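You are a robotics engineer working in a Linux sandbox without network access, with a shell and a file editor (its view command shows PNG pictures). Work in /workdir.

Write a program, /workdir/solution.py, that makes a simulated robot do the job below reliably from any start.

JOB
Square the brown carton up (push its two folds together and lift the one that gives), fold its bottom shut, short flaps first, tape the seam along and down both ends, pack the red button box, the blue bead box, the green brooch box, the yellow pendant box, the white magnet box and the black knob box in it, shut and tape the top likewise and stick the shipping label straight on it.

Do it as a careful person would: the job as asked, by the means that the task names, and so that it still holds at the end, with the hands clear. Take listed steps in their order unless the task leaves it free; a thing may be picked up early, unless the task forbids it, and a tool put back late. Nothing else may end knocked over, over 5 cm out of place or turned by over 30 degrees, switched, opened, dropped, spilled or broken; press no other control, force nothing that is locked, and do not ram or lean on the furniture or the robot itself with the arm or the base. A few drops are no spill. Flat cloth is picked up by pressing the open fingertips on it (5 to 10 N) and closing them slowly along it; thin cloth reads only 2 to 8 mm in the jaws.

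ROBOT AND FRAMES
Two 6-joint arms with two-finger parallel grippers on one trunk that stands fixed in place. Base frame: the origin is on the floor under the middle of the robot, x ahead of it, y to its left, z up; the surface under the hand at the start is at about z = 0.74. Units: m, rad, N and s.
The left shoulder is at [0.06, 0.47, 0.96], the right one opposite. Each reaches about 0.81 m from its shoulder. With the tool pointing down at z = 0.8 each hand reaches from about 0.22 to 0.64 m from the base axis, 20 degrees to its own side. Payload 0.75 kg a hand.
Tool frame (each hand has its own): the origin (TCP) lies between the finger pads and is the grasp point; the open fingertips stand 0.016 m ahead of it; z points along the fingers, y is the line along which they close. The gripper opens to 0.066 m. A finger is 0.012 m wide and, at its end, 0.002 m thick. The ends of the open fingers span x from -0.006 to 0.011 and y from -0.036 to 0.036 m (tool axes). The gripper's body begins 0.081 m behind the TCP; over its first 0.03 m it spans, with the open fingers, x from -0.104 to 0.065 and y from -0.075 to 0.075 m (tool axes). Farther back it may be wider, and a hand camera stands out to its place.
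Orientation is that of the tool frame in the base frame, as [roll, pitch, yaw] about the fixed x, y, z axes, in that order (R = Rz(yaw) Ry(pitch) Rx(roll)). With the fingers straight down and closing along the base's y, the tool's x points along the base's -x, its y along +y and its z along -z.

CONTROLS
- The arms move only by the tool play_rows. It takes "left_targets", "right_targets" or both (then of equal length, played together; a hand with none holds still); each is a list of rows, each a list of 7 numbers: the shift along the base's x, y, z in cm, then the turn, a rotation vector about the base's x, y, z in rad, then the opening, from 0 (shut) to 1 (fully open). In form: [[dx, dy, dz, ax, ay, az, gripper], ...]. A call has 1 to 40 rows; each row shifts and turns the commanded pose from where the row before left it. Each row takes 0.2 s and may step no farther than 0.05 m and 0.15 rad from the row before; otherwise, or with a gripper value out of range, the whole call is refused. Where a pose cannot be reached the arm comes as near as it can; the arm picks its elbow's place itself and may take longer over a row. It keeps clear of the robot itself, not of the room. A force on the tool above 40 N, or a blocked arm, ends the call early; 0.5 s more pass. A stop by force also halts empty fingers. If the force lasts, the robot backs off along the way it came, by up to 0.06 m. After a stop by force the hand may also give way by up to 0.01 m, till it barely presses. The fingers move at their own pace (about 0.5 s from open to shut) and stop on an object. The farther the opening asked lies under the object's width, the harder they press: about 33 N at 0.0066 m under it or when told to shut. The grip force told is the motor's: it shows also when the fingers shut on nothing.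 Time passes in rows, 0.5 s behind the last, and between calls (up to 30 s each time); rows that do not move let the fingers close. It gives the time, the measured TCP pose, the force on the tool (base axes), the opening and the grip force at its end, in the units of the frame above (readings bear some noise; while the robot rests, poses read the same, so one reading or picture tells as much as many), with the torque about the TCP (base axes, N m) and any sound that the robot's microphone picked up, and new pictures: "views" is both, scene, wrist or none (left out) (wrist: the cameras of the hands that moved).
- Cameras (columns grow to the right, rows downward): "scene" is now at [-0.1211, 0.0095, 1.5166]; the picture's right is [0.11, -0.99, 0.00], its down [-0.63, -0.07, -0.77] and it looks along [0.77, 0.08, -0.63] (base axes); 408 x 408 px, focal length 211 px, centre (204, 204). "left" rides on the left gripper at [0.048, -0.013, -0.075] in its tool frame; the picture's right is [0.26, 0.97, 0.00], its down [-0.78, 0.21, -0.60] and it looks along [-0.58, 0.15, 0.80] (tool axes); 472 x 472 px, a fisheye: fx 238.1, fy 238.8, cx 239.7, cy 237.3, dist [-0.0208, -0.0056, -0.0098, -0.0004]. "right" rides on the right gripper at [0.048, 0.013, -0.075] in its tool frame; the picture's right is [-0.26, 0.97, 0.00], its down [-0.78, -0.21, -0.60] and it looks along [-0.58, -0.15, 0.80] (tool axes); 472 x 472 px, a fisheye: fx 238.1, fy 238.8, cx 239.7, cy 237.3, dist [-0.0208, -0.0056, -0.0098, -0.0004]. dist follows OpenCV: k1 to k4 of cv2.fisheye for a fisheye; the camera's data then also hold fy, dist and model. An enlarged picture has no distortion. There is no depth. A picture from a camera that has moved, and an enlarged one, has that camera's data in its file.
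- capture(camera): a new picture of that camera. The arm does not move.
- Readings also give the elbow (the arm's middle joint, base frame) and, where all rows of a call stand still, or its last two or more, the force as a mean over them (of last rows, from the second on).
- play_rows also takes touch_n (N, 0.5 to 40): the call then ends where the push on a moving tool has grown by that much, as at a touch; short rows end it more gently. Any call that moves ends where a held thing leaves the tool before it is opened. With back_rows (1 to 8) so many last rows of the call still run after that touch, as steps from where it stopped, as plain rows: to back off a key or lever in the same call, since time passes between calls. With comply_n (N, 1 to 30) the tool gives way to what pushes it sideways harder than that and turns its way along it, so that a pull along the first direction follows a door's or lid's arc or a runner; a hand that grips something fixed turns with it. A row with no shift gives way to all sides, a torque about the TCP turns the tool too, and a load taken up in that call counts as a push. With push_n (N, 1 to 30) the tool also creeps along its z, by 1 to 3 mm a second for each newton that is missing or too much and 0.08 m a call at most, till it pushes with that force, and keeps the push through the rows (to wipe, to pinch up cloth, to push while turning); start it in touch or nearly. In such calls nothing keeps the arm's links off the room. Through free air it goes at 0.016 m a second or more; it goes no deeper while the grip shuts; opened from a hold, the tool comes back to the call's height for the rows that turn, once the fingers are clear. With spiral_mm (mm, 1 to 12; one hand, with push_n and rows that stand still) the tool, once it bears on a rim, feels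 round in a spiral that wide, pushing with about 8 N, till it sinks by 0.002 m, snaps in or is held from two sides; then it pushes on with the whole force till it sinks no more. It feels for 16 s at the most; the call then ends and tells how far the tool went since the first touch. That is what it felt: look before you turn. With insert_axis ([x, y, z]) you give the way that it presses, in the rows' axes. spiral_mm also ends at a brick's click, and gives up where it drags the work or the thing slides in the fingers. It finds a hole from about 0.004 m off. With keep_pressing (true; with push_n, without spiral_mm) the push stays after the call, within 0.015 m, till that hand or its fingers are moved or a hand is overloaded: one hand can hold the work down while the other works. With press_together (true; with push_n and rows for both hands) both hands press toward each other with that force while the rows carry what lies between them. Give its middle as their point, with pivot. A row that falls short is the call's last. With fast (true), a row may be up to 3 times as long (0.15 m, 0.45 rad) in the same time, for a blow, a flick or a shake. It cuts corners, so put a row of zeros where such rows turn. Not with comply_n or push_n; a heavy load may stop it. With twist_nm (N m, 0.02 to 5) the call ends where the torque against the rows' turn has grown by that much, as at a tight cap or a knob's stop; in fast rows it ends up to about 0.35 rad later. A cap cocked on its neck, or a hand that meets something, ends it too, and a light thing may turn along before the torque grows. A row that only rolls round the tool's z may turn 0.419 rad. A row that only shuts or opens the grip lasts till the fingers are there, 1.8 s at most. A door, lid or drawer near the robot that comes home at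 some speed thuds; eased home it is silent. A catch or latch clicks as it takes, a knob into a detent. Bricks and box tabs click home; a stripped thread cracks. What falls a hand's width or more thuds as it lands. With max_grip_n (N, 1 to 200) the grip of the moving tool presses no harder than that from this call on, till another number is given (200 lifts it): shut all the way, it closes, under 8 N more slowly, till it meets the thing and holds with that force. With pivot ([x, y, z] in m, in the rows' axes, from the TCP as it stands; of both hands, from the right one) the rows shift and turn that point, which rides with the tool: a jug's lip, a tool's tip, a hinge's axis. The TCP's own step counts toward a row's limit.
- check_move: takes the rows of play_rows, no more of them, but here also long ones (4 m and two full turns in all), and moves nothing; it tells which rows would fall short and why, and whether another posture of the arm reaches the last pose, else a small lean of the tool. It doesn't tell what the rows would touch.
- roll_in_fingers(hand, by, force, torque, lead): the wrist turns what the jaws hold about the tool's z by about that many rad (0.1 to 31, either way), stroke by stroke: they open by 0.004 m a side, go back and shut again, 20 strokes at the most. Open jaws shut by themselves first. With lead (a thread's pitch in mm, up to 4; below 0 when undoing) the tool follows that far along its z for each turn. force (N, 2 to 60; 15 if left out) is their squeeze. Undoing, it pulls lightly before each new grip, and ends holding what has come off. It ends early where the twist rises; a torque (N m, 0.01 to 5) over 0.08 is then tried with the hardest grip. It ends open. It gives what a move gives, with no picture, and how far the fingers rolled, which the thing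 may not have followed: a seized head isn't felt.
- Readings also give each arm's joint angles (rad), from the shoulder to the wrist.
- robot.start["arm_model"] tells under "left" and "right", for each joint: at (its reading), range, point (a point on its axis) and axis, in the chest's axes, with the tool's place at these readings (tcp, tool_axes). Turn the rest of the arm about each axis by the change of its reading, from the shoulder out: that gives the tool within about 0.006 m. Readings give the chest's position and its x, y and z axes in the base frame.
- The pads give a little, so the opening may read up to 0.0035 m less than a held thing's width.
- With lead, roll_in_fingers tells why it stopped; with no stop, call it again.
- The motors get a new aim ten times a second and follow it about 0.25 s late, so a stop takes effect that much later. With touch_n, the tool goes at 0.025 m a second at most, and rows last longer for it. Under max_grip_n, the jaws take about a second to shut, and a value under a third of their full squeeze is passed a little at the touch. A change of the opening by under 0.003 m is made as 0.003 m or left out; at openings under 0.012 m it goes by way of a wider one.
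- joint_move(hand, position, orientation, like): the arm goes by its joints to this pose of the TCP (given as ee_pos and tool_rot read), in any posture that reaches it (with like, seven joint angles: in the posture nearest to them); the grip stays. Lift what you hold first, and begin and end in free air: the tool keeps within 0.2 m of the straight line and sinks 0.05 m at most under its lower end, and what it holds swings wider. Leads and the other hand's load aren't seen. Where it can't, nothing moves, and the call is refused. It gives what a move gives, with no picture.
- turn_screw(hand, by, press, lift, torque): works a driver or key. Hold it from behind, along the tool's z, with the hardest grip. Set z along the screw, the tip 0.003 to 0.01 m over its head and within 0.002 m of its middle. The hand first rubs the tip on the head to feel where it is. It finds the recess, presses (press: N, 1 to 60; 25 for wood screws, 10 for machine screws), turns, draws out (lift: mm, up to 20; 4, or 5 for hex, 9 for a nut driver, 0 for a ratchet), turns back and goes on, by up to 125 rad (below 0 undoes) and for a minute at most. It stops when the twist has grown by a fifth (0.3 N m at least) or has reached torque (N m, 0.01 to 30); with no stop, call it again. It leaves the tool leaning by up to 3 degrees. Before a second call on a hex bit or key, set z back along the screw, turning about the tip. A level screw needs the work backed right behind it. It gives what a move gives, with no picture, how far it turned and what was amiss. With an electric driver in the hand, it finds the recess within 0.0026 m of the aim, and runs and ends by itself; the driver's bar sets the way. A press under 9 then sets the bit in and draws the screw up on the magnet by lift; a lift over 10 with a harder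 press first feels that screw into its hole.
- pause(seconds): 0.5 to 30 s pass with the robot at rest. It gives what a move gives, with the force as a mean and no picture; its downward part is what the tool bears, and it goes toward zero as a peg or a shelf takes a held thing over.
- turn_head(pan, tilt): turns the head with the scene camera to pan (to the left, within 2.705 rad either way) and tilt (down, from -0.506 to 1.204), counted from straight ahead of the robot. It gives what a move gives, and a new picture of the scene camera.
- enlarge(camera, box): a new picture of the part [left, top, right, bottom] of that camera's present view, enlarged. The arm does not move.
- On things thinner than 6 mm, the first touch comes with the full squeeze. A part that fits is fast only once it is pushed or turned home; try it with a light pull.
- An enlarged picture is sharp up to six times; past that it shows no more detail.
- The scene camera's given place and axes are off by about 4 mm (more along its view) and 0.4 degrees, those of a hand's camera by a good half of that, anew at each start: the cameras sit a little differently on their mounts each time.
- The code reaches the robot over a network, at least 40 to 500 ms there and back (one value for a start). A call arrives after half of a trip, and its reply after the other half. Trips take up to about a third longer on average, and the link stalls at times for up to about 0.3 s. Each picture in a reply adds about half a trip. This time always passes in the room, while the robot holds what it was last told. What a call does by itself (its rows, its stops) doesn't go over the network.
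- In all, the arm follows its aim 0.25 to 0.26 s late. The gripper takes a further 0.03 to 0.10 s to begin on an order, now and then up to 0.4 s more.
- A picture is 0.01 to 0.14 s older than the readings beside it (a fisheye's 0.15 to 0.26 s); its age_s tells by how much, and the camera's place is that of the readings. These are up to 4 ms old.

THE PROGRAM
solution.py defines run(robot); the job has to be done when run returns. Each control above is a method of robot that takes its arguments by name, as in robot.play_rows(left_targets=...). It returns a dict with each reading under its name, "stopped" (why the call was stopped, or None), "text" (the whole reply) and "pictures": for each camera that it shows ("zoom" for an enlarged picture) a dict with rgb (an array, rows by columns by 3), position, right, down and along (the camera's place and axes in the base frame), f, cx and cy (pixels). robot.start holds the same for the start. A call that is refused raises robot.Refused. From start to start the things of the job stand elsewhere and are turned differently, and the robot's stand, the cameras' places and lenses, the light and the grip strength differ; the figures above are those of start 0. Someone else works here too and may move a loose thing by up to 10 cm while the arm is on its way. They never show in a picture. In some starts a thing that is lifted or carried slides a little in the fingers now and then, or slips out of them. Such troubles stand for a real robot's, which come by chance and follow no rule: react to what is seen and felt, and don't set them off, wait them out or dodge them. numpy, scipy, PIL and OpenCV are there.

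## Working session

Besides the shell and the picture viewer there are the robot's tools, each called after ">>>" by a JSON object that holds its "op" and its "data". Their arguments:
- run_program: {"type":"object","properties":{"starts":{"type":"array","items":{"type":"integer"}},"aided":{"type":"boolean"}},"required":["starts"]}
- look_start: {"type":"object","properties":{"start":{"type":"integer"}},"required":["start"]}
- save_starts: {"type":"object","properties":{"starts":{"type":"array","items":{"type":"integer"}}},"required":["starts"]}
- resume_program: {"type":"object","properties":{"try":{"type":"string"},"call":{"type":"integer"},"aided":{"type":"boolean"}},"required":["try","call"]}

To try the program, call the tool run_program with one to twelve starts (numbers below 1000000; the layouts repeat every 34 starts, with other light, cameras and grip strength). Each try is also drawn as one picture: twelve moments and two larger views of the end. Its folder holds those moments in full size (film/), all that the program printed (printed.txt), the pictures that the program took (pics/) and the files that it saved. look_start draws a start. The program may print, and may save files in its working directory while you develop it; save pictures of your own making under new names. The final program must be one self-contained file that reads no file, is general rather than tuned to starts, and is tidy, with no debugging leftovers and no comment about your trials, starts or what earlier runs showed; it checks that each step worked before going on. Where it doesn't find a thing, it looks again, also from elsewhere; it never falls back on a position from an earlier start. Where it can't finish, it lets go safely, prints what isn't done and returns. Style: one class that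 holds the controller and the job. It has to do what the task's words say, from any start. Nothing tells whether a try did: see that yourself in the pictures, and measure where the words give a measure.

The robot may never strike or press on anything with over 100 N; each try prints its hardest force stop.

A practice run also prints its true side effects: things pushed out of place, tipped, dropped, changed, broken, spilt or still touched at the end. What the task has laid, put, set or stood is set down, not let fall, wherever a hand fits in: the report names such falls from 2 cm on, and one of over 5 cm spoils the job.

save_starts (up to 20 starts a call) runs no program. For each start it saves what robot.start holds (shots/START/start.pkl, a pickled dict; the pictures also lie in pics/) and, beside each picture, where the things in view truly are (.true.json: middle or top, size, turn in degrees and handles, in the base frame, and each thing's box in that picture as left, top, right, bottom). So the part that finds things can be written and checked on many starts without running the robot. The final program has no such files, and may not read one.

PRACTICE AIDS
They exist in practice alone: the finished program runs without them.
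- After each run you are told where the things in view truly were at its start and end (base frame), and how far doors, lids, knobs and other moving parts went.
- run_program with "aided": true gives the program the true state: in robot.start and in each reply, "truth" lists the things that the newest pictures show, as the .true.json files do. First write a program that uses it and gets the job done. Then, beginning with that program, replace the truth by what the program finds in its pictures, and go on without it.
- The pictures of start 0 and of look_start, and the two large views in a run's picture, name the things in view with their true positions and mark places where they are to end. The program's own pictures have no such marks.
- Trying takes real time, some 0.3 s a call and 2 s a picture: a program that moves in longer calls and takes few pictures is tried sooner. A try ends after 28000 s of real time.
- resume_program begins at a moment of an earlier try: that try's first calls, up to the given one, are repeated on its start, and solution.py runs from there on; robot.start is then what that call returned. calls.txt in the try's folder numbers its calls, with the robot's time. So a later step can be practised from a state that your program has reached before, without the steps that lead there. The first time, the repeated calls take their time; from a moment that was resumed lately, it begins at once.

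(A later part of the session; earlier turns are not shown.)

```bash
cd /workdir && ls && wc -l src/*.py dev/wrap.py dev/mock2.py && cat mk.sh
```

```text
__pycache__
dev
lv.sh
mk.sh
pics
runs
shots
solution.py
src
start0
stats0.py
v.png
  269 src/a_base.py
  144 src/b_calib.py
  240 src/d_ctl.py
  533 src/f_job.py
    0 src/z_tail.py
  131 dev/wrap.py
   58 dev/mock2.py
 1375 total
#!/bin/bash
# ./mk.sh "LAST=3; RESUME='066_start4'; FIRST=2"   -> dev build ; ./mk.sh final -> real program
cd /workdir
if [ "$1" = final ]; then cat src/*.py > solution.py; else cat src/*.py dev/wrap.py > solution.py; echo "$1" >> solution.py; shift; for f in "$@"; do cat $f >> solution.py; done; fi
python3 -m py_compile solution.py
```

```bash
cd /workdir && cat src/a_base.py
```

```text
"""Squares up a flat carton, tapes its bottom, packs six boxes, tapes its top and labels it.

Lengths are in metres, joint angles in radians and all other angles in degrees.
A waypoint is (position, axes, opening), where None keeps what the hand has.
A block is (centre, axes, half sizes); things and arms are modelled as lists of blocks.
The carton's length lies along u, at the heading phi; v is level and points to the right of u.
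"""
from itertools import product
from types import SimpleNamespace

import cv2
import numpy as np
from scipy.spatial.transform import Rotation

LEFT, RIGHT = 'left', 'right'
SIDE = {LEFT: 1, RIGHT: -1}
UP = np.array([0.0, 0.0, 1.0])

TABLE, BOARD, FEEDER = 0.74, 0.752, 0.827
LENGTH, WIDTH, HEIGHT, FLAP, CARD = 0.21, 0.15, 0.096, 0.075, 0.004
LYING, INVERTED, UPRIGHT = 'lying', 'inverted', 'upright'
RIM = {INVERTED: 0.912, UPRIGHT: 0.839}
TAPING_HEADING = 150
NEAR_FLAP, LEFT_FLAP, FAR_FLAP, RIGHT_FLAP = range(4)
BOXES = ('red button box', 'blue bead box', 'green brooch box',
         'yellow pendant box', 'white magnet box', 'black knob box')
BOX_HALF = np.array([0.026, 0.026, 0.017])
LABEL_HALF = np.array([0.057, 0.038, 0.0003])
# Places on the tape gun: x runs toward its nose and z up, as it lies on its board.
GUN_GRIP = np.array([-0.038, -0.017, -0.009])
GUN_ROLL = np.array([0.035, 0.0075, 0.0])
GUN_ROLLER = np.array([0.141, -0.051, 0.0])
GUN_HALF_HEIGHT = 0.029


# ---------------------------------------------------------------- geometry

def vec(*parts):
    return np.array(parts, float)


def norm(a):
    return np.linalg.norm(a, axis=-1)


def unit(a):
    return a / (norm(a)[..., None] + 1e-12)


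def sin(angle):
    return np.sin(np.radians(angle))


def cos(angle):
    return np.cos(np.radians(angle))


def wrap(angle, period=360):
    return (angle + period / 2) % period - period / 2


def rot_y(angle):
    c, s = cos(angle), sin(angle)
    return np.array([[c, 0, s], [0, 1, 0], [-s, 0, c]])


def rot_z(angle):
    c, s = cos(angle), sin(angle)
    return np.array([[c, -s, 0], [s, c, 0], [0, 0, 1]])


def turn_of(matrix):
    return Rotation.from_matrix(matrix).as_rotvec()


def turned(rotation_vector):
    return Rotation.from_rotvec(rotation_vector).as_matrix()


def level_axes(phi):
    return vec(cos(phi), sin(phi), 0), vec(sin(phi), -cos(phi), 0)


def aim(heading, lean, roll=0):
    """Axes of a tool whose fingers lean from straight down toward a heading."""
    return rot_z(heading) @ rot_y(180 - lean) @ rot_z(roll)


def tip(point, axes, opening):
    """Waypoint that puts the middle of the fingertips at a point."""
    return point - 0.016 * axes[:, 2], axes, opening


def tip_corner(point, axes):
    """Waypoint that puts the leading corners of the open fingertips at a point."""
    return point - axes @ vec(-0.006, 0, 0.016), axes, 1


def listed(left, right):
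    """The hands that have a waypoint or a list of them, each with a list."""
    return {hand: route if isinstance(route, list) else [route]
            for hand, route in ((LEFT, left), (RIGHT, right)) if route is not None}


def block(low, high):
    low, high = vec(*low), vec(*high)
    return (low + high) / 2, np.eye(3), np.abs(high - low) / 2


def placed(blocks, origin, axes):
    return [(origin + axes @ centre, axes @ own, half) for centre, own, half in blocks]


def stacked(blocks):
    return [np.array(part) for part in zip(*blocks)]


def skin(blocks, spacing=0.025):
    """Points spread over blocks."""
    points = []
    for centre, axes, half in blocks:
        steps = [np.linspace(-h, h, int(2 * h / spacing) + 2) for h in half]
        points.append(centre + np.stack(np.meshgrid(*steps), -1).reshape(-1, 3) @ axes.T)
    return np.vstack(points)


def clearance(points, blocks):
    centres, axes, halves = stacked(blocks)
    local = (points[None] - centres[:, None]) @ axes
    return norm(np.maximum(np.abs(local) - halves[:, None], 0)).min()


# ---------------------------------------------------------------- the things

ROOM = [block((0.25, -0.9, 0.6), (1.0, 0.9, TABLE)),
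        block((-0.2, -0.7, 0.6), (0.18, 0.7, 0.83)),
        block((0.66, -0.35, TABLE), (0.8, 0.45, 1.0))]


def changed(thing, **changes):
    return SimpleNamespace(**{**vars(thing), **changes})


def carton_blocks(carton):
    """The four walls, the four flaps of the end that is worked on, and those of the other end."""
    u, v = level_axes(carton.phi)
    if carton.stance == LYING:
        across, end, height = UP, -v, TABLE + CARD + WIDTH / 2 * sin(carton.theta)
    else:
        across, end, height = v, UP, RIM[carton.stance] - HEIGHT / 2
    middle = carton.centre + height * UP
    slant = sin(carton.theta) * across - cos(carton.theta) * u
    facing = cos(carton.theta) * across + sin(carton.theta) * u
    sides = [(-WIDTH / 2 * slant, u, -across), (LENGTH / 2 * u, slant, facing),
             (WIDTH / 2 * slant, u, across), (-LENGTH / 2 * u, slant, -facing)]
    blocks = [(middle + place + CARD / 2 * out, np.c_[along, end, out],
               vec(WIDTH if i % 2 else LENGTH, HEIGHT, CARD) / 2)
              for i, (place, along, out) in enumerate(sides)]
    for way, angles in ((end, carton.flaps), (-end, [90 * (carton.stance == UPRIGHT)] * 4)):
        for i, ((place, along, out), angle) in enumerate(zip(sides, angles)):
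            hinge = middle + place + CARD / 2 * out + (HEIGHT / 2 - i % 2 * CARD) * way
            reach, face = cos(angle) * way - sin(angle) * out, cos(angle) * out + sin(angle) * way
            blocks.append((hinge + FLAP / 2 * reach, np.c_[along, reach, face],
                           vec(WIDTH - 0.01 if i % 2 else LENGTH, FLAP, CARD) / 2))
    return blocks


def box_blocks(box):
    return [(box.centre, rot_z(box.phi), BOX_HALF)]


def label_blocks(label):
    return [(label.centre, rot_z(label.phi), LABEL_HALF)]


def feeder_blocks(label):
    body = block((-0.033, -0.06, BOARD - FEEDER), (0.087, 0.06, -0.001))
    return placed([body], label.centre, rot_z(label.phi))


def gun_blocks(origin, axes):
    """The handle, the roll and the nose."""
    return placed([block((-0.1535, -0.028, -0.016), (-0.024, -0.006, 0.016)),
                   *[(GUN_ROLL, rot_z(a), vec(0.051, 0.021, GUN_HALF_HEIGHT)) for a in (0, 45, 90, 135)],
                   block((0.09, -0.063, -0.029), (0.153, -0.02, 0.029))], origin, axes)


# ---------------------------------------------------------------- the arms

JOINT_LOW = vec(-3.054, -1.815, 0.035, -3.054, -1.8326, -3.054)
JOINT_HIGH = vec(3.054, 1.2217, 3.1067, 3.054, 2.199, 3.054)
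UPPER_ARM, FOREARM, HAND = vec(0.0596, 0, 0.3), 0.3, 0.2
HAND_BLOCKS = [block((-0.028, -0.078, -0.1), (0.028, 0.078, -0.075)),
               block((0.028, -0.025, -0.095), (0.065, 0.025, -0.07)),
               block((-0.118, -0.026, -0.14), (-0.065, 0.026, -0.093)),
               block((-0.065, -0.015, -0.14), (0, 0.015, -0.11)),
               block((-0.03, -0.03, -0.2), (0.03, 0.03, -0.1))]


def linkage(arm, q):
    """The tool's position and axes, the elbow, the wrist and the forearm's axes."""
    a = np.degrees(q) * vec(-arm.side, 1, 1, -arm.side, 1, -arm.side)
    upper = rot_z(a[0]) @ rot_y(a[1])
    elbow = arm.shoulder + upper @ UPPER_ARM
    fore = upper @ rot_y(a[2]) @ rot_z(a[3])
    wrist = elbow + FOREARM * fore[:, 2]
    tool = fore @ rot_y(a[4]) @ rot_z(a[5])
    return wrist + HAND * tool[:, 2], tool, elbow, wrist, fore


def forward(arm, q):
    return linkage(arm, q)[:2]


def inverse(arm, position, axes, near=None):
    """Joint angles of a pose, those closest to `near` if it is given; None if out of reach."""
    wrist = position - HAND * axes[:, 2] - arm.shoulder
    upper, crook = norm(UPPER_ARM), np.arctan2(UPPER_ARM[0], UPPER_ARM[2])
    stretch = (wrist @ wrist - upper ** 2 - FOREARM ** 2) / (2 * upper * FOREARM)
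    if abs(stretch) > 1:
        return None
    bend, pan = np.arccos(stretch), np.arctan2(wrist[1], wrist[0])
    pitch = np.arctan2(norm(wrist[:2]), wrist[2]) - np.arctan2(FOREARM * np.sin(bend), upper + FOREARM * stretch)
    m = (rot_z(np.degrees(pan)) @ rot_y(np.degrees(pitch + bend))).T @ axes
    q = vec(-arm.side * pan, pitch - crook, bend + crook, -arm.side * np.arctan2(m[1, 2], m[0, 2]),
            np.arccos(np.clip(m[2, 2], -1, 1)), -arm.side * np.arctan2(m[2, 1], -m[2, 0]))
    if near is not None:
        twins = [near + wrap(t - near, 2 * np.pi) for t in (q, q * vec(1, 1, 1, 1, -1, 1) + np.pi * vec(0, 0, 0, 1, 0, 1))]
        q = min(twins, key=lambda t: np.abs(t - near).sum())
    return q


def in_range(q):
    return q is not None and bool(np.all(q > JOINT_LOW) and np.all(q < JOINT_HIGH))


def command_for(arm, q, drift):
    """The pose to order so that the soft joints, last moved the way of `drift`, come to rest at q."""
    _, tool, elbow, wrist, fore = linkage(arm, q)
    level = rot_z(np.degrees(-arm.side * q[0]))[:, 1]
    axles = np.array([0 * UP, level, level, -arm.side * fore[:, 2], fore[:, 1], -arm.side * tool[:, 2]])

    def moment(lever):
        return axles @ vec(-lever[1], lever[0], 0)

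    upper = moment(elbow - arm.shoulder) * vec(0, 1, 0, 0, 0, 0)
    lower = moment(wrist - elbow) * vec(0, 1, 1, 0, 0, 0)
    own = 25.4 * upper + 17.8 * lower + moment(tool @ vec(-0.15, 0, 1.1))
    gun = arm.laden * (upper + lower + moment(tool @ vec(0.04, -0.018, 0.235)))
    friction = vec(3.7, 8.4, 6.2, 2.7, 4.6, 4.2) + vec(0, 1.3, 0.6, 2.7, 0.5, 0) * np.abs(own + 4 * gun)
    sag = vec(0, 2.4, 1.1, 6.6, 2.5, 68) * own + vec(0, 17.3, 8.7, 110, 38, 540) * gun
    return forward(arm, q + (drift * friction - sag) / 1000 - arm.offset)


def hand_blocks(opening):
    """The gripper in its own frame; each finger is three blocks that taper toward the tip."""
    fingers = [block((-wide, s * 0.033 * opening, back), (wide, s * (0.033 * opening + thick), front))
               for s in (1, -1)
               for wide, thick, back, front in ((0.008, 0.006, -0.006, 0.016), (0.017, 0.014, -0.03, -0.006),
                                                (0.027, 0.024, -0.075, -0.03))]
    return HAND_BLOCKS + fingers


def arm_blocks(arm, q, opening, load=()):
    position, tool, elbow, wrist, fore = linkage(arm, q)
    forearm = ((elbow + wrist) / 2, fore, vec(0.025, 0.04, FOREARM / 2 + 0.025))
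    return placed(hand_blocks(opening) + list(load), position, tool) + [forearm]
```

```bash
cd /workdir && cat src/b_calib.py src/d_ctl.py
```

```text
# ---------------------------------------------------------------- cameras

def as_view(picture):
    """A picture with its camera: the axes' columns are the picture's right, down and along."""
    return SimpleNamespace(
        rgb=np.ascontiguousarray(picture['rgb']), position=np.array(picture['position']),
        axes=np.c_[picture['right'], picture['down'], picture['along']],
        focal=vec(picture['f'], picture.get('fy', picture['f'])),
        centre=vec(picture['cx'], picture['cy']) - 0.5,
        fisheye=picture['dist'] if picture.get('model') == 'fisheye' else None)


def project(view, points):
    """Pixel places of points, and whether the picture covers them."""
    local = (points - view.position) @ view.axes
    if view.fisheye is None:
        flat = local[..., :2] / np.maximum(local[..., 2:], 1e-6)
    else:
        radius = norm(local[..., :2])[..., None] + 1e-12
        angle = np.arctan2(radius, local[..., 2:])
        flat = local[..., :2] / radius * angle * np.polyval([*view.fisheye[::-1], 1], angle ** 2)
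    pixels = view.centre + view.focal * flat
    inside = (pixels > 1).all(-1) & (pixels < np.array(view.rgb.shape[1::-1]) - 2).all(-1)
    return pixels, inside & (local[..., 2] > 0.55 * norm(local))


# ---------------------------------------------------------------- calibration
# The errors sought are the scene camera's shift and turn and, for each arm, six joint offsets,
# the shift of its shoulder and the shift and turn of its camera. They are found by making the
# hand cameras agree with the scene camera on where the marks on the table and its things lie.

ERROR_SPREAD = np.r_[[0.005] * 3, [0.007] * 3, np.tile(np.r_[
    [0.015, 0.01, 0.01, 0.04, 0.02, 0.02], [0.004, 0.004, 0.0015], [0.002] * 3, [0.004] * 3], 2)]
ARM_ERRORS = {LEFT: slice(6, 21), RIGHT: slice(21, 36)}
# Hand poses that spread the joints widely: x, the left y, the right y, z, heading, lean and roll.
SURVEY_POSES = [(0.29, 0.21, -0.11, 0.93, -120, -20, -90), (0.46, 0.18, -0.18, 0.93, -20, -20, -80),
                (0.49, 0.33, -0.12, 0.93, -90, 50, 140), (0.37, 0.36, -0.26, 0.97, -50, 60, 140),
                (0.30, 0.20, -0.12, 0.94, -80, 40, -100), (0.44, 0.25, -0.15, 0.95, -150, 50, -100),
                (0.49, 0.24, -0.14, 0.95, 50, 60, -140), (0.46, 0.21, -0.09, 0.94, 10, 60, -130)]
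MAP_STEP, MAP_CORNER, MAP_SHAPE, PATCH = 0.00125, vec(0.68, 0.6), (352, 960), 14


def true_scene_view(view, errors):
    return changed(view, position=view.position + errors[:3], axes=turned(errors[3:6]) @ view.axes)


def true_hand_view(view, errors):
    """The view's `arm` and `q` are the arm as drawn and its joint angles as read."""
    own = errors[ARM_ERRORS[view.hand]]
    (read, read_axes), (position, axes) = forward(view.arm, view.q), forward(view.arm, view.q + own[:6])
    return changed(view, position=position + own[6:9] + axes @ ((view.position - read) @ read_axes + own[9:12]),
                   axes=axes @ turned(own[12:15]) @ read_axes.T @ view.axes)


def map_points(cells, level):
    return np.concatenate([MAP_CORNER - MAP_STEP * cells, np.full((*cells.shape[:-1], 1), level)], -1)


def top_down(view, level):
    """The fine texture of a view laid on a level map, and where the view covers that map steeply."""
    points = map_points(4 * np.indices(np.array(MAP_SHAPE) // 4).transpose(1, 2, 0) + 1.5, level)
    pixels, inside = project(view, points)
    inside &= norm(points - view.position) < 2.2 * (view.position[2] - level)
    pixels, inside = (cv2.resize(part.astype(np.float32), MAP_SHAPE[::-1]) for part in (pixels, inside))
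    image = cv2.remap(view.rgb, pixels, None, cv2.INTER_LINEAR).astype(np.float32)
    return cv2.GaussianBlur(image, (0, 0), 1.3) - cv2.blur(cv2.blur(image, (19, 19)), (19, 19)), inside == 1


def patch_shift(window, patch):
    """How far a patch lies from the middle of a window, or None if it isn't clearly there."""
    score = cv2.matchTemplate(window, patch, cv2.TM_CCOEFF_NORMED)
    a, b = np.unravel_index(score.argmax(), score.shape)
    if score[a, b] < 0.72 or min(a, b) == 0 or max(a, b) == len(score) - 1:
        return None
    before, after = vec(score[a - 1, b], score[a, b - 1]), vec(score[a + 1, b], score[a, b + 1])
    sharpness = 2 * score[a, b] - before - after
    if sharpness.min() < 0.01:
        return None
    return vec(a, b) - len(score) // 2 + (after - before) / (2 * sharpness)


def match_marks(tiles, hand_views, errors, reach):
    """Marks as rays of the scene camera with their levels, and their sightings by the hands."""
    rays, levels, sightings = [], [], []
    for level, count in ((0.746, 700), (BOARD + 2 * BOX_HALF[2], 200), (FEEDER, 200)):
        mosaic, covered = np.zeros((*MAP_SHAPE, 3), np.float32), np.zeros(MAP_SHAPE, np.uint8)
        for tile in tiles:
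            image, inside = top_down(true_scene_view(tile, errors), level)
            inside = cv2.erode(inside.astype(np.uint8), np.ones((9, 9))) > 0
            mosaic[inside], covered[inside] = image[inside], 1
        covered = cv2.erode(np.pad(covered[1:-1, 1:-1], 1), np.ones((2 * PATCH + 3,) * 2))
        marks = cv2.goodFeaturesToTrack(mosaic.mean(2), count, 0.0005, 12, mask=covered, blockSize=11)
        marks = marks[:, 0, ::-1].astype(int)
        for j, view in enumerate(true_hand_view(view, errors) for view in hand_views):
            image, inside = top_down(view, level)
            image = np.pad(image, ((reach, reach), (reach, reach), (0, 0)))
            for i, (r, c) in enumerate(marks - PATCH):
                if inside[r + PATCH, c + PATCH]:
                    size, span = 2 * PATCH + 1, 2 * (PATCH + reach) + 1
                    shift = patch_shift(image[r:r + span, c:c + span], mosaic[r:r + size, c:c + size])
                    if shift is not None:
                        ray = (map_points(marks[i] + shift, level) - view.position) @ view.axes
                        sightings.append((len(rays) + i, j, *ray))
        rays += list((map_points(marks, level) - tiles[0].position - errors[:3]) @ turned(errors[3:6]))
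        levels += [level] * len(marks)
    return np.array(rays), np.array(levels), np.array(sightings).reshape(-1, 5)


def adjust_errors(tiles, hand_views, errors, reach, tolerances):
    """Robust least squares over the errors and the marks' heights; also counts each view's good marks."""
    rays, levels, sightings = match_marks(tiles, hand_views, errors, reach)
    mark, seen_in = sightings[:, :2].astype(int).T
    heights, low = levels.copy(), levels < BOARD

    def misses(errors, heights):
        views = [true_hand_view(view, errors) for view in hand_views]
        hand_rays = np.einsum('nij,nj->ni', np.array([view.axes for view in views])[seen_in], sightings[:, 2:])
        hits = [origin + ray * ((heights[mark] - origin[..., 2]) / ray[:, 2])[:, None] for origin, ray in (
            (np.array([view.position for view in views])[seen_in], hand_rays),
            (tiles[0].position + errors[:3], rays[mark] @ turned(errors[3:6]).T))]
        return (hits[0] - hits[1])[:, :2]

    for tolerance in tolerances:
        # A low mark lies either on the table or on a board or the flat carton, 12 mm higher.
        expected = levels + low * 0.0058 * np.tanh((heights - levels) / 0.002)
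        height_spread = np.where(low, 1.5 * tolerance, 0.002)
        miss = misses(errors, heights)
        by_error = np.stack([(misses(errors + 1e-5 * e, heights) - miss) / 1e-5 for e in np.eye(len(errors))], -1)
        by_height = (misses(errors, heights + 1e-5) - miss) / 1e-5
        weight = ((1 + (norm(miss) / tolerance) ** 2) * max(0.0015, tolerance / 2)) ** -2
        cross = np.zeros((len(levels), len(errors)))
        np.add.at(cross, mark, np.einsum('n,nij,ni->nj', weight, by_error, by_height))
        firmness = np.bincount(mark, weight * norm(by_height) ** 2, len(levels)) + height_spread ** -2
        pull = (np.bincount(mark, weight * (by_height * miss).sum(1), len(levels))
                + (heights - expected) / height_spread ** 2)
        normal = (np.einsum('n,nij,nik->jk', weight, by_error, by_error) + np.diag(ERROR_SPREAD ** -2)
                  - cross.T @ (cross / firmness[:, None]))
        step = -np.linalg.solve(normal, np.einsum('n,nij,ni->j', weight, by_error, miss)
                                + errors / ERROR_SPREAD ** 2 - cross.T @ (pull / firmness))
        errors, heights = errors + step, heights - (pull + cross @ step) / firmness
    good = norm(misses(errors, heights)) < 0.002
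    return errors, np.bincount(seen_in[good], minlength=len(hand_views))


# ---------------------------------------------------------------- the controller and the job

class CartonPacker:
    """Moves the arms, keeps track of the things and does the job; a step that fails raises RuntimeError."""

    def __init__(self, robot):
        self.robot, self.reading = robot, robot.start
        self.errors = np.zeros(len(ERROR_SPREAD))
        self.drawn = {hand: SimpleNamespace(side=side, shoulder=vec(0.06, 0.47 * side, 0.96))
                      for hand, side in SIDE.items()}
        self.arms = {hand: changed(arm, offset=np.zeros(6), opening=1.0, laden=False, load=[])
                     for hand, arm in self.drawn.items()}
        for hand in SIDE:
            self.take_over(hand)
        self.heard = ''
        self.head = self.spot = self.packing_spot = self.carton = self.gun = self.held_gun = self.label = None
        self.boxes = {}

    # ------------------------------------------------------------ moving

    def read_joints(self, hand):
        """Joint angles as read; the pose tells them more finely than their own readings do."""
        coarse = np.array(self.reading[hand + '_joint angles'])[[0, 1, 3, 4, 5, 6]]
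        axes = Rotation.from_euler('xyz', self.reading[hand + '_tool_rot']).as_matrix()
        fine = inverse(self.drawn[hand], np.array(self.reading[hand + '_ee_pos']), axes, coarse)
        return coarse if fine is None else fine

    def joints(self, hand):
        return self.read_joints(hand) + self.arms[hand].offset

    def pose(self, hand):
        return forward(self.arms[hand], self.joints(hand))

    def width(self, hand):
        return self.reading[hand + '_grip_width']

    def take_over(self, hand):
        """Go on from where the hand is, as the robot does at the start and after a stop."""
        arm = self.arms[hand]
        arm.q, arm.drift = self.joints(hand), np.zeros(6)
        arm.position, arm.axes = forward(arm, arm.q)
        arm.command = command_for(arm, arm.q, arm.drift)

    def play(self, paths, touching=(), **options):
        """Run a list of (joint angles, opening) for each hand. What a hand in free air is left
        short of its goal is added to its next move; a touching hand keeps pressing instead."""
        paths = self.eased(paths)
        for first in range(0, max(map(len, paths.values())), 40):
            rows = {hand + '_targets': [self.next_row(self.arms[hand], *step) for step in path[first:first + 40]]
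                    for hand, path in paths.items()}
            self.reading = self.robot.play_rows(**rows, **options)
            self.heard += ' '.join(line for line in self.reading['text'].split('\n') if 'heard' in line)
            if self.reading['stopped']:
                for hand in paths:
                    self.take_over(hand)
                raise RuntimeError(self.reading['stopped'])
        for hand in paths:
            arm = self.arms[hand]
            arm.position, arm.axes = forward(arm, arm.q)
            if hand not in touching:
                arm.q = self.joints(hand)
                arm.command = command_for(arm, arm.q, arm.drift)

    def eased(self, paths):
        """The paths with more rows wherever a joint would jump, as it does near a straight wrist."""
        joints = {hand: np.array([self.arms[hand].q] + [q for q, _ in path]) for hand, path in paths.items()}
        parts = 1 + (np.abs(np.diff(np.hstack(list(joints.values())), axis=0)).max(1) / 0.25).astype(int)
        return {hand: [(q, path[i][1]) for i, count in enumerate(parts)
                       for q in np.linspace(*joints[hand][i:i + 2], count + 1)[1:]] for hand, path in paths.items()}

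    @staticmethod
    def next_row(arm, q, opening):
        arm.drift = np.clip(arm.drift + (q - arm.q) / 0.002, -1, 1)
        arm.q, arm.opening = q, float(np.clip(opening, 0, 1))
        position, axes = command_for(arm, q, arm.drift)
        shift, turn = position - arm.command[0], turn_of(axes @ arm.command[1].T)
        shift, turn = shift / max(1, norm(shift) / 0.0495), turn / max(1, norm(turn) / 0.148)
        arm.command = arm.command[0] + shift, turned(turn) @ arm.command[1]
        return [*map(float, 100 * shift), *map(float, turn), arm.opening]

    def move(self, left=None, right=None, step=0.025, turn=0.09, hold=0, touching=(), **options):
        """Move the hands in step along straight lines, each to one waypoint or through a list of them."""
        routes = listed(left, right)
        last = {hand: (arm.position, arm.axes, arm.opening) for hand, arm in self.arms.items()}
        paths = {hand: [(self.arms[hand].q, None)] for hand in routes}
        for i in range(max(map(len, routes.values()))):
            goals = {hand: [old if new is None else new for new, old in zip(route[min(i, len(route) - 1)], last[hand])]
                     for hand, route in routes.items()}
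            legs = {hand: (goal[0] - last[hand][0], turn_of(goal[1] @ last[hand][1].T), goal[2] - last[hand][2])
                    for hand, goal in goals.items()}
            count = max(int(max(norm(shift) / step, norm(swing) / turn)) + 1 for shift, swing, _ in legs.values())
            for (hand, (shift, swing, widening)), t in product(legs.items(), np.arange(1, count + 1) / count):
                position, axes, opening = last[hand]
                q = inverse(self.arms[hand], position + t * shift, turned(t * swing) @ axes, paths[hand][-1][0])
                if not in_range(q):
                    raise RuntimeError(f'the {hand} hand cannot reach {goals[hand][0].round(2)}')
                paths[hand].append((q, opening + t * widening))
            last = goals
        self.play({hand: path[1:] + hold * path[-1:] for hand, path in paths.items()}, touching, **options)

    def push(self, left=None, right=None, step=0.012, **options):
        self.move(left, right, step=step, touching=tuple(SIDE), **options)

    def move_both(self, pairs, **options):
        self.move(*map(list, zip(*pairs)), **options)

    def push_both(self, pairs, **options):
        self.push(*map(list, zip(*pairs)), **options)

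    def arrive(self, left=None, right=None, **options):
        """Move through free air, then take up what the hands are left short."""
        self.move(left, right, **options)
        short = {hand: (None, None, None) for hand, goal in ((LEFT, left), (RIGHT, right))
                 if goal is not None and norm(self.pose(hand)[0] - self.arms[hand].position) > 0.002}
        if short:
            self.move(**short, hold=1)

    def grip(self, hand, opening, force=200):
        self.push(**{hand: (None, None, opening)}, hold=2 if opening else 4, max_grip_n=force)

    def withdraw(self, hand, opening, distance=0.07):
        """Let go and draw back along the fingers."""
        arm = self.arms[hand]
        self.grip(hand, opening)
        self.move(**{hand: (arm.position - distance * arm.axes[:, 2], None, None)})

    def obstacles(self):
        blocks = ROOM + [part for box in self.boxes.values() for part in box_blocks(box)]
        if self.carton:
            blocks += carton_blocks(self.carton)
        if self.label:
            blocks += feeder_blocks(self.label)
        if self.gun and not self.held_gun:
            blocks += gun_blocks(self.gun.centre, rot_z(self.gun.phi))
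        return blocks

    def room_at(self, postures, obstacles):
        """How far the arms named are from the things and from the other arm at these joint angles."""
        bodies = {hand: arm_blocks(arm, postures.get(hand, arm.q), arm.opening, arm.load)
                  for hand, arm in self.arms.items()}
        return min(clearance(skin(bodies[hand]), obstacles + bodies[RIGHT if hand == LEFT else LEFT])
                   for hand in postures)

    def joint_line(self, stops):
        """Postures, one for each row, on straight lines between postures."""
        for a, b in zip(stops, stops[1:]):
            poses = [[forward(self.arms[hand], q) for q in np.linspace(a[hand], b[hand], 9)] for hand in a]
            count = 1 + int(8 * max(max(norm(m[0] - n[0]) / 0.04, norm(turn_of(m[1] @ n[1].T)) / 0.135)
                                    for line in poses for m, n in zip(line, line[1:])))
            for t in np.arange(1, count + 1) / count:
                yield {hand: a[hand] + t * (b[hand] - a[hand]) for hand in a}

    def clear_route(self, first, goals):
        """The most direct of a few routes from postures to waypoints that keeps clear of everything."""
        def postures(poses, lift=0.0, aside=0.0):
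            return {hand: inverse(self.arms[hand], pose[0] + vec(0, aside * SIDE[hand], lift), pose[1])
                    for hand, pose in poses.items()}

        starts = {hand: forward(self.arms[hand], q) for hand, q in first.items()}
        final, obstacles = postures(goals), self.obstacles()
        if not all(map(in_range, final.values())):
            raise RuntimeError('a hand cannot reach its place')
        wanted = 0.9 * min(0.02, self.room_at(first, obstacles), self.room_at(final, obstacles))
        detours, routes = [[]], []
        for way in ((0.05,), (0.1,), (0.05, 0.08), (0.16,), (0.12, 0.1)):
            out, back = postures(starts, *way), postures(goals, *way)
            detours += [[back], [out], [out, back]]
        for detour in detours:
            if all(in_range(q) for stop in detour for q in stop.values()):
                route = list(self.joint_line([first, *detour, final]))
                routes.append((min(self.room_at(stop, obstacles) for stop in route), route))
                if routes[-1][0] >= max(wanted, 0.001):
                    break
        return max(routes, key=lambda entry: entry[0])[1]

    def travel(self, left=None, right=None):
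        """Move the hands by their joints and round obstacles, each to a waypoint or through a list of them."""
        routes = listed(left, right)
        stop, paths = {hand: self.arms[hand].q for hand in routes}, {hand: [] for hand in routes}
        for waypoints in zip(*routes.values()):
            for stop in self.clear_route(stop, dict(zip(routes, waypoints))):
                for hand, (_, _, opening) in zip(routes, waypoints):
                    paths[hand].append((stop[hand], self.arms[hand].opening if opening is None else opening))
        self.play(paths)

    def ease_at(self, hand, position, axes):
        """1 for a pose well away from the joints' ends, full stretch and a straight wrist; down to 0."""
        q = inverse(self.arms[hand], position, axes)
        if not in_range(q):
            return 0
        return min(1, q[4] / 0.35, (q[2] - 0.5) / 0.3, *(q - JOINT_LOW) / 0.15, *(JOINT_HIGH - q) / 0.15)

    def step_aside(self, *hands):
        """Take hands to the sides of the carton, out of the way of the view on it."""
        self.travel(**{hand: (vec(0.38, 0.02 + 0.27 * SIDE[hand], 1.02), aim(-60 * SIDE[hand], 20), None)
                       for hand in hands})

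    def park(self, *hands):
        """Take hands off the table, out of the way of the view on all of it."""
        self.travel(**{hand: (vec(0.22, 0.56 * SIDE[hand], 1.03), aim(20 * SIDE[hand], 0), None) for hand in hands})

    # ------------------------------------------------------------ looking

    def scene_view(self, point, radius):
        """An enlarged picture of what lies within a radius of a point."""
        size = len(self.head.rgb)
        half = int(min(radius / norm(point - self.head.position) * self.head.focal[0], size / 2))
        column, row = np.clip(project(self.head, point)[0], half, size - half).astype(int).tolist()
        reply = self.robot.enlarge(camera='scene', box=[column - half, row - half, column + half, row + half])
        return true_scene_view(as_view(reply['pictures']['zoom']), self.errors)

    def hand_view(self, hand):
        view = as_view(self.robot.capture(camera=hand)['pictures'][hand])
        return true_hand_view(changed(view, hand=hand, arm=self.drawn[hand], q=self.read_joints(hand)), self.errors)

    def calibrate(self):
        self.park(LEFT, RIGHT)
        self.head = as_view(self.robot.turn_head(pan=0, tilt=0.85)['pictures']['scene'])
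        hand_views = []
        for rise in (0.0, 0.015):
            tiles = [self.scene_view(vec(0.46, y, TABLE), 0.2) for y in (0.42, 0.14, -0.14, -0.42)]
            for x, left_y, right_y, z, heading, lean, roll in SURVEY_POSES:
                self.travel((vec(x, left_y, z + rise), aim(heading, lean, roll), 1),
                            (vec(x, right_y, z + rise), aim(-heading, lean, -roll), 1))
                self.reading = self.robot.pause(seconds=0.5)
                hand_views += [self.hand_view(hand) for hand in SIDE]
            self.park(LEFT, RIGHT)
            errors, _ = adjust_errors(tiles, hand_views, self.errors, 20, (0.02, 0.012, 0.008, 0.005, 0.003))
            errors, marks = adjust_errors(tiles, hand_views, errors, 6, (0.004, 0.003, 0.002, 0.0015, 0.0015))
            if np.all((marks.reshape(-1, 2) >= 8).sum(0) >= 6):
                break
        else:
            raise RuntimeError('the cameras do not agree on the table')
        self.errors = errors
        for hand, arm in self.arms.items():
            own = errors[ARM_ERRORS[hand]]
            arm.offset, arm.shoulder, arm.q = own[:6], arm.shoulder + own[6:9], arm.q + own[:6]
            arm.position, arm.axes = forward(arm, arm.q)
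            arm.command = command_for(arm, arm.q, arm.drift)
```

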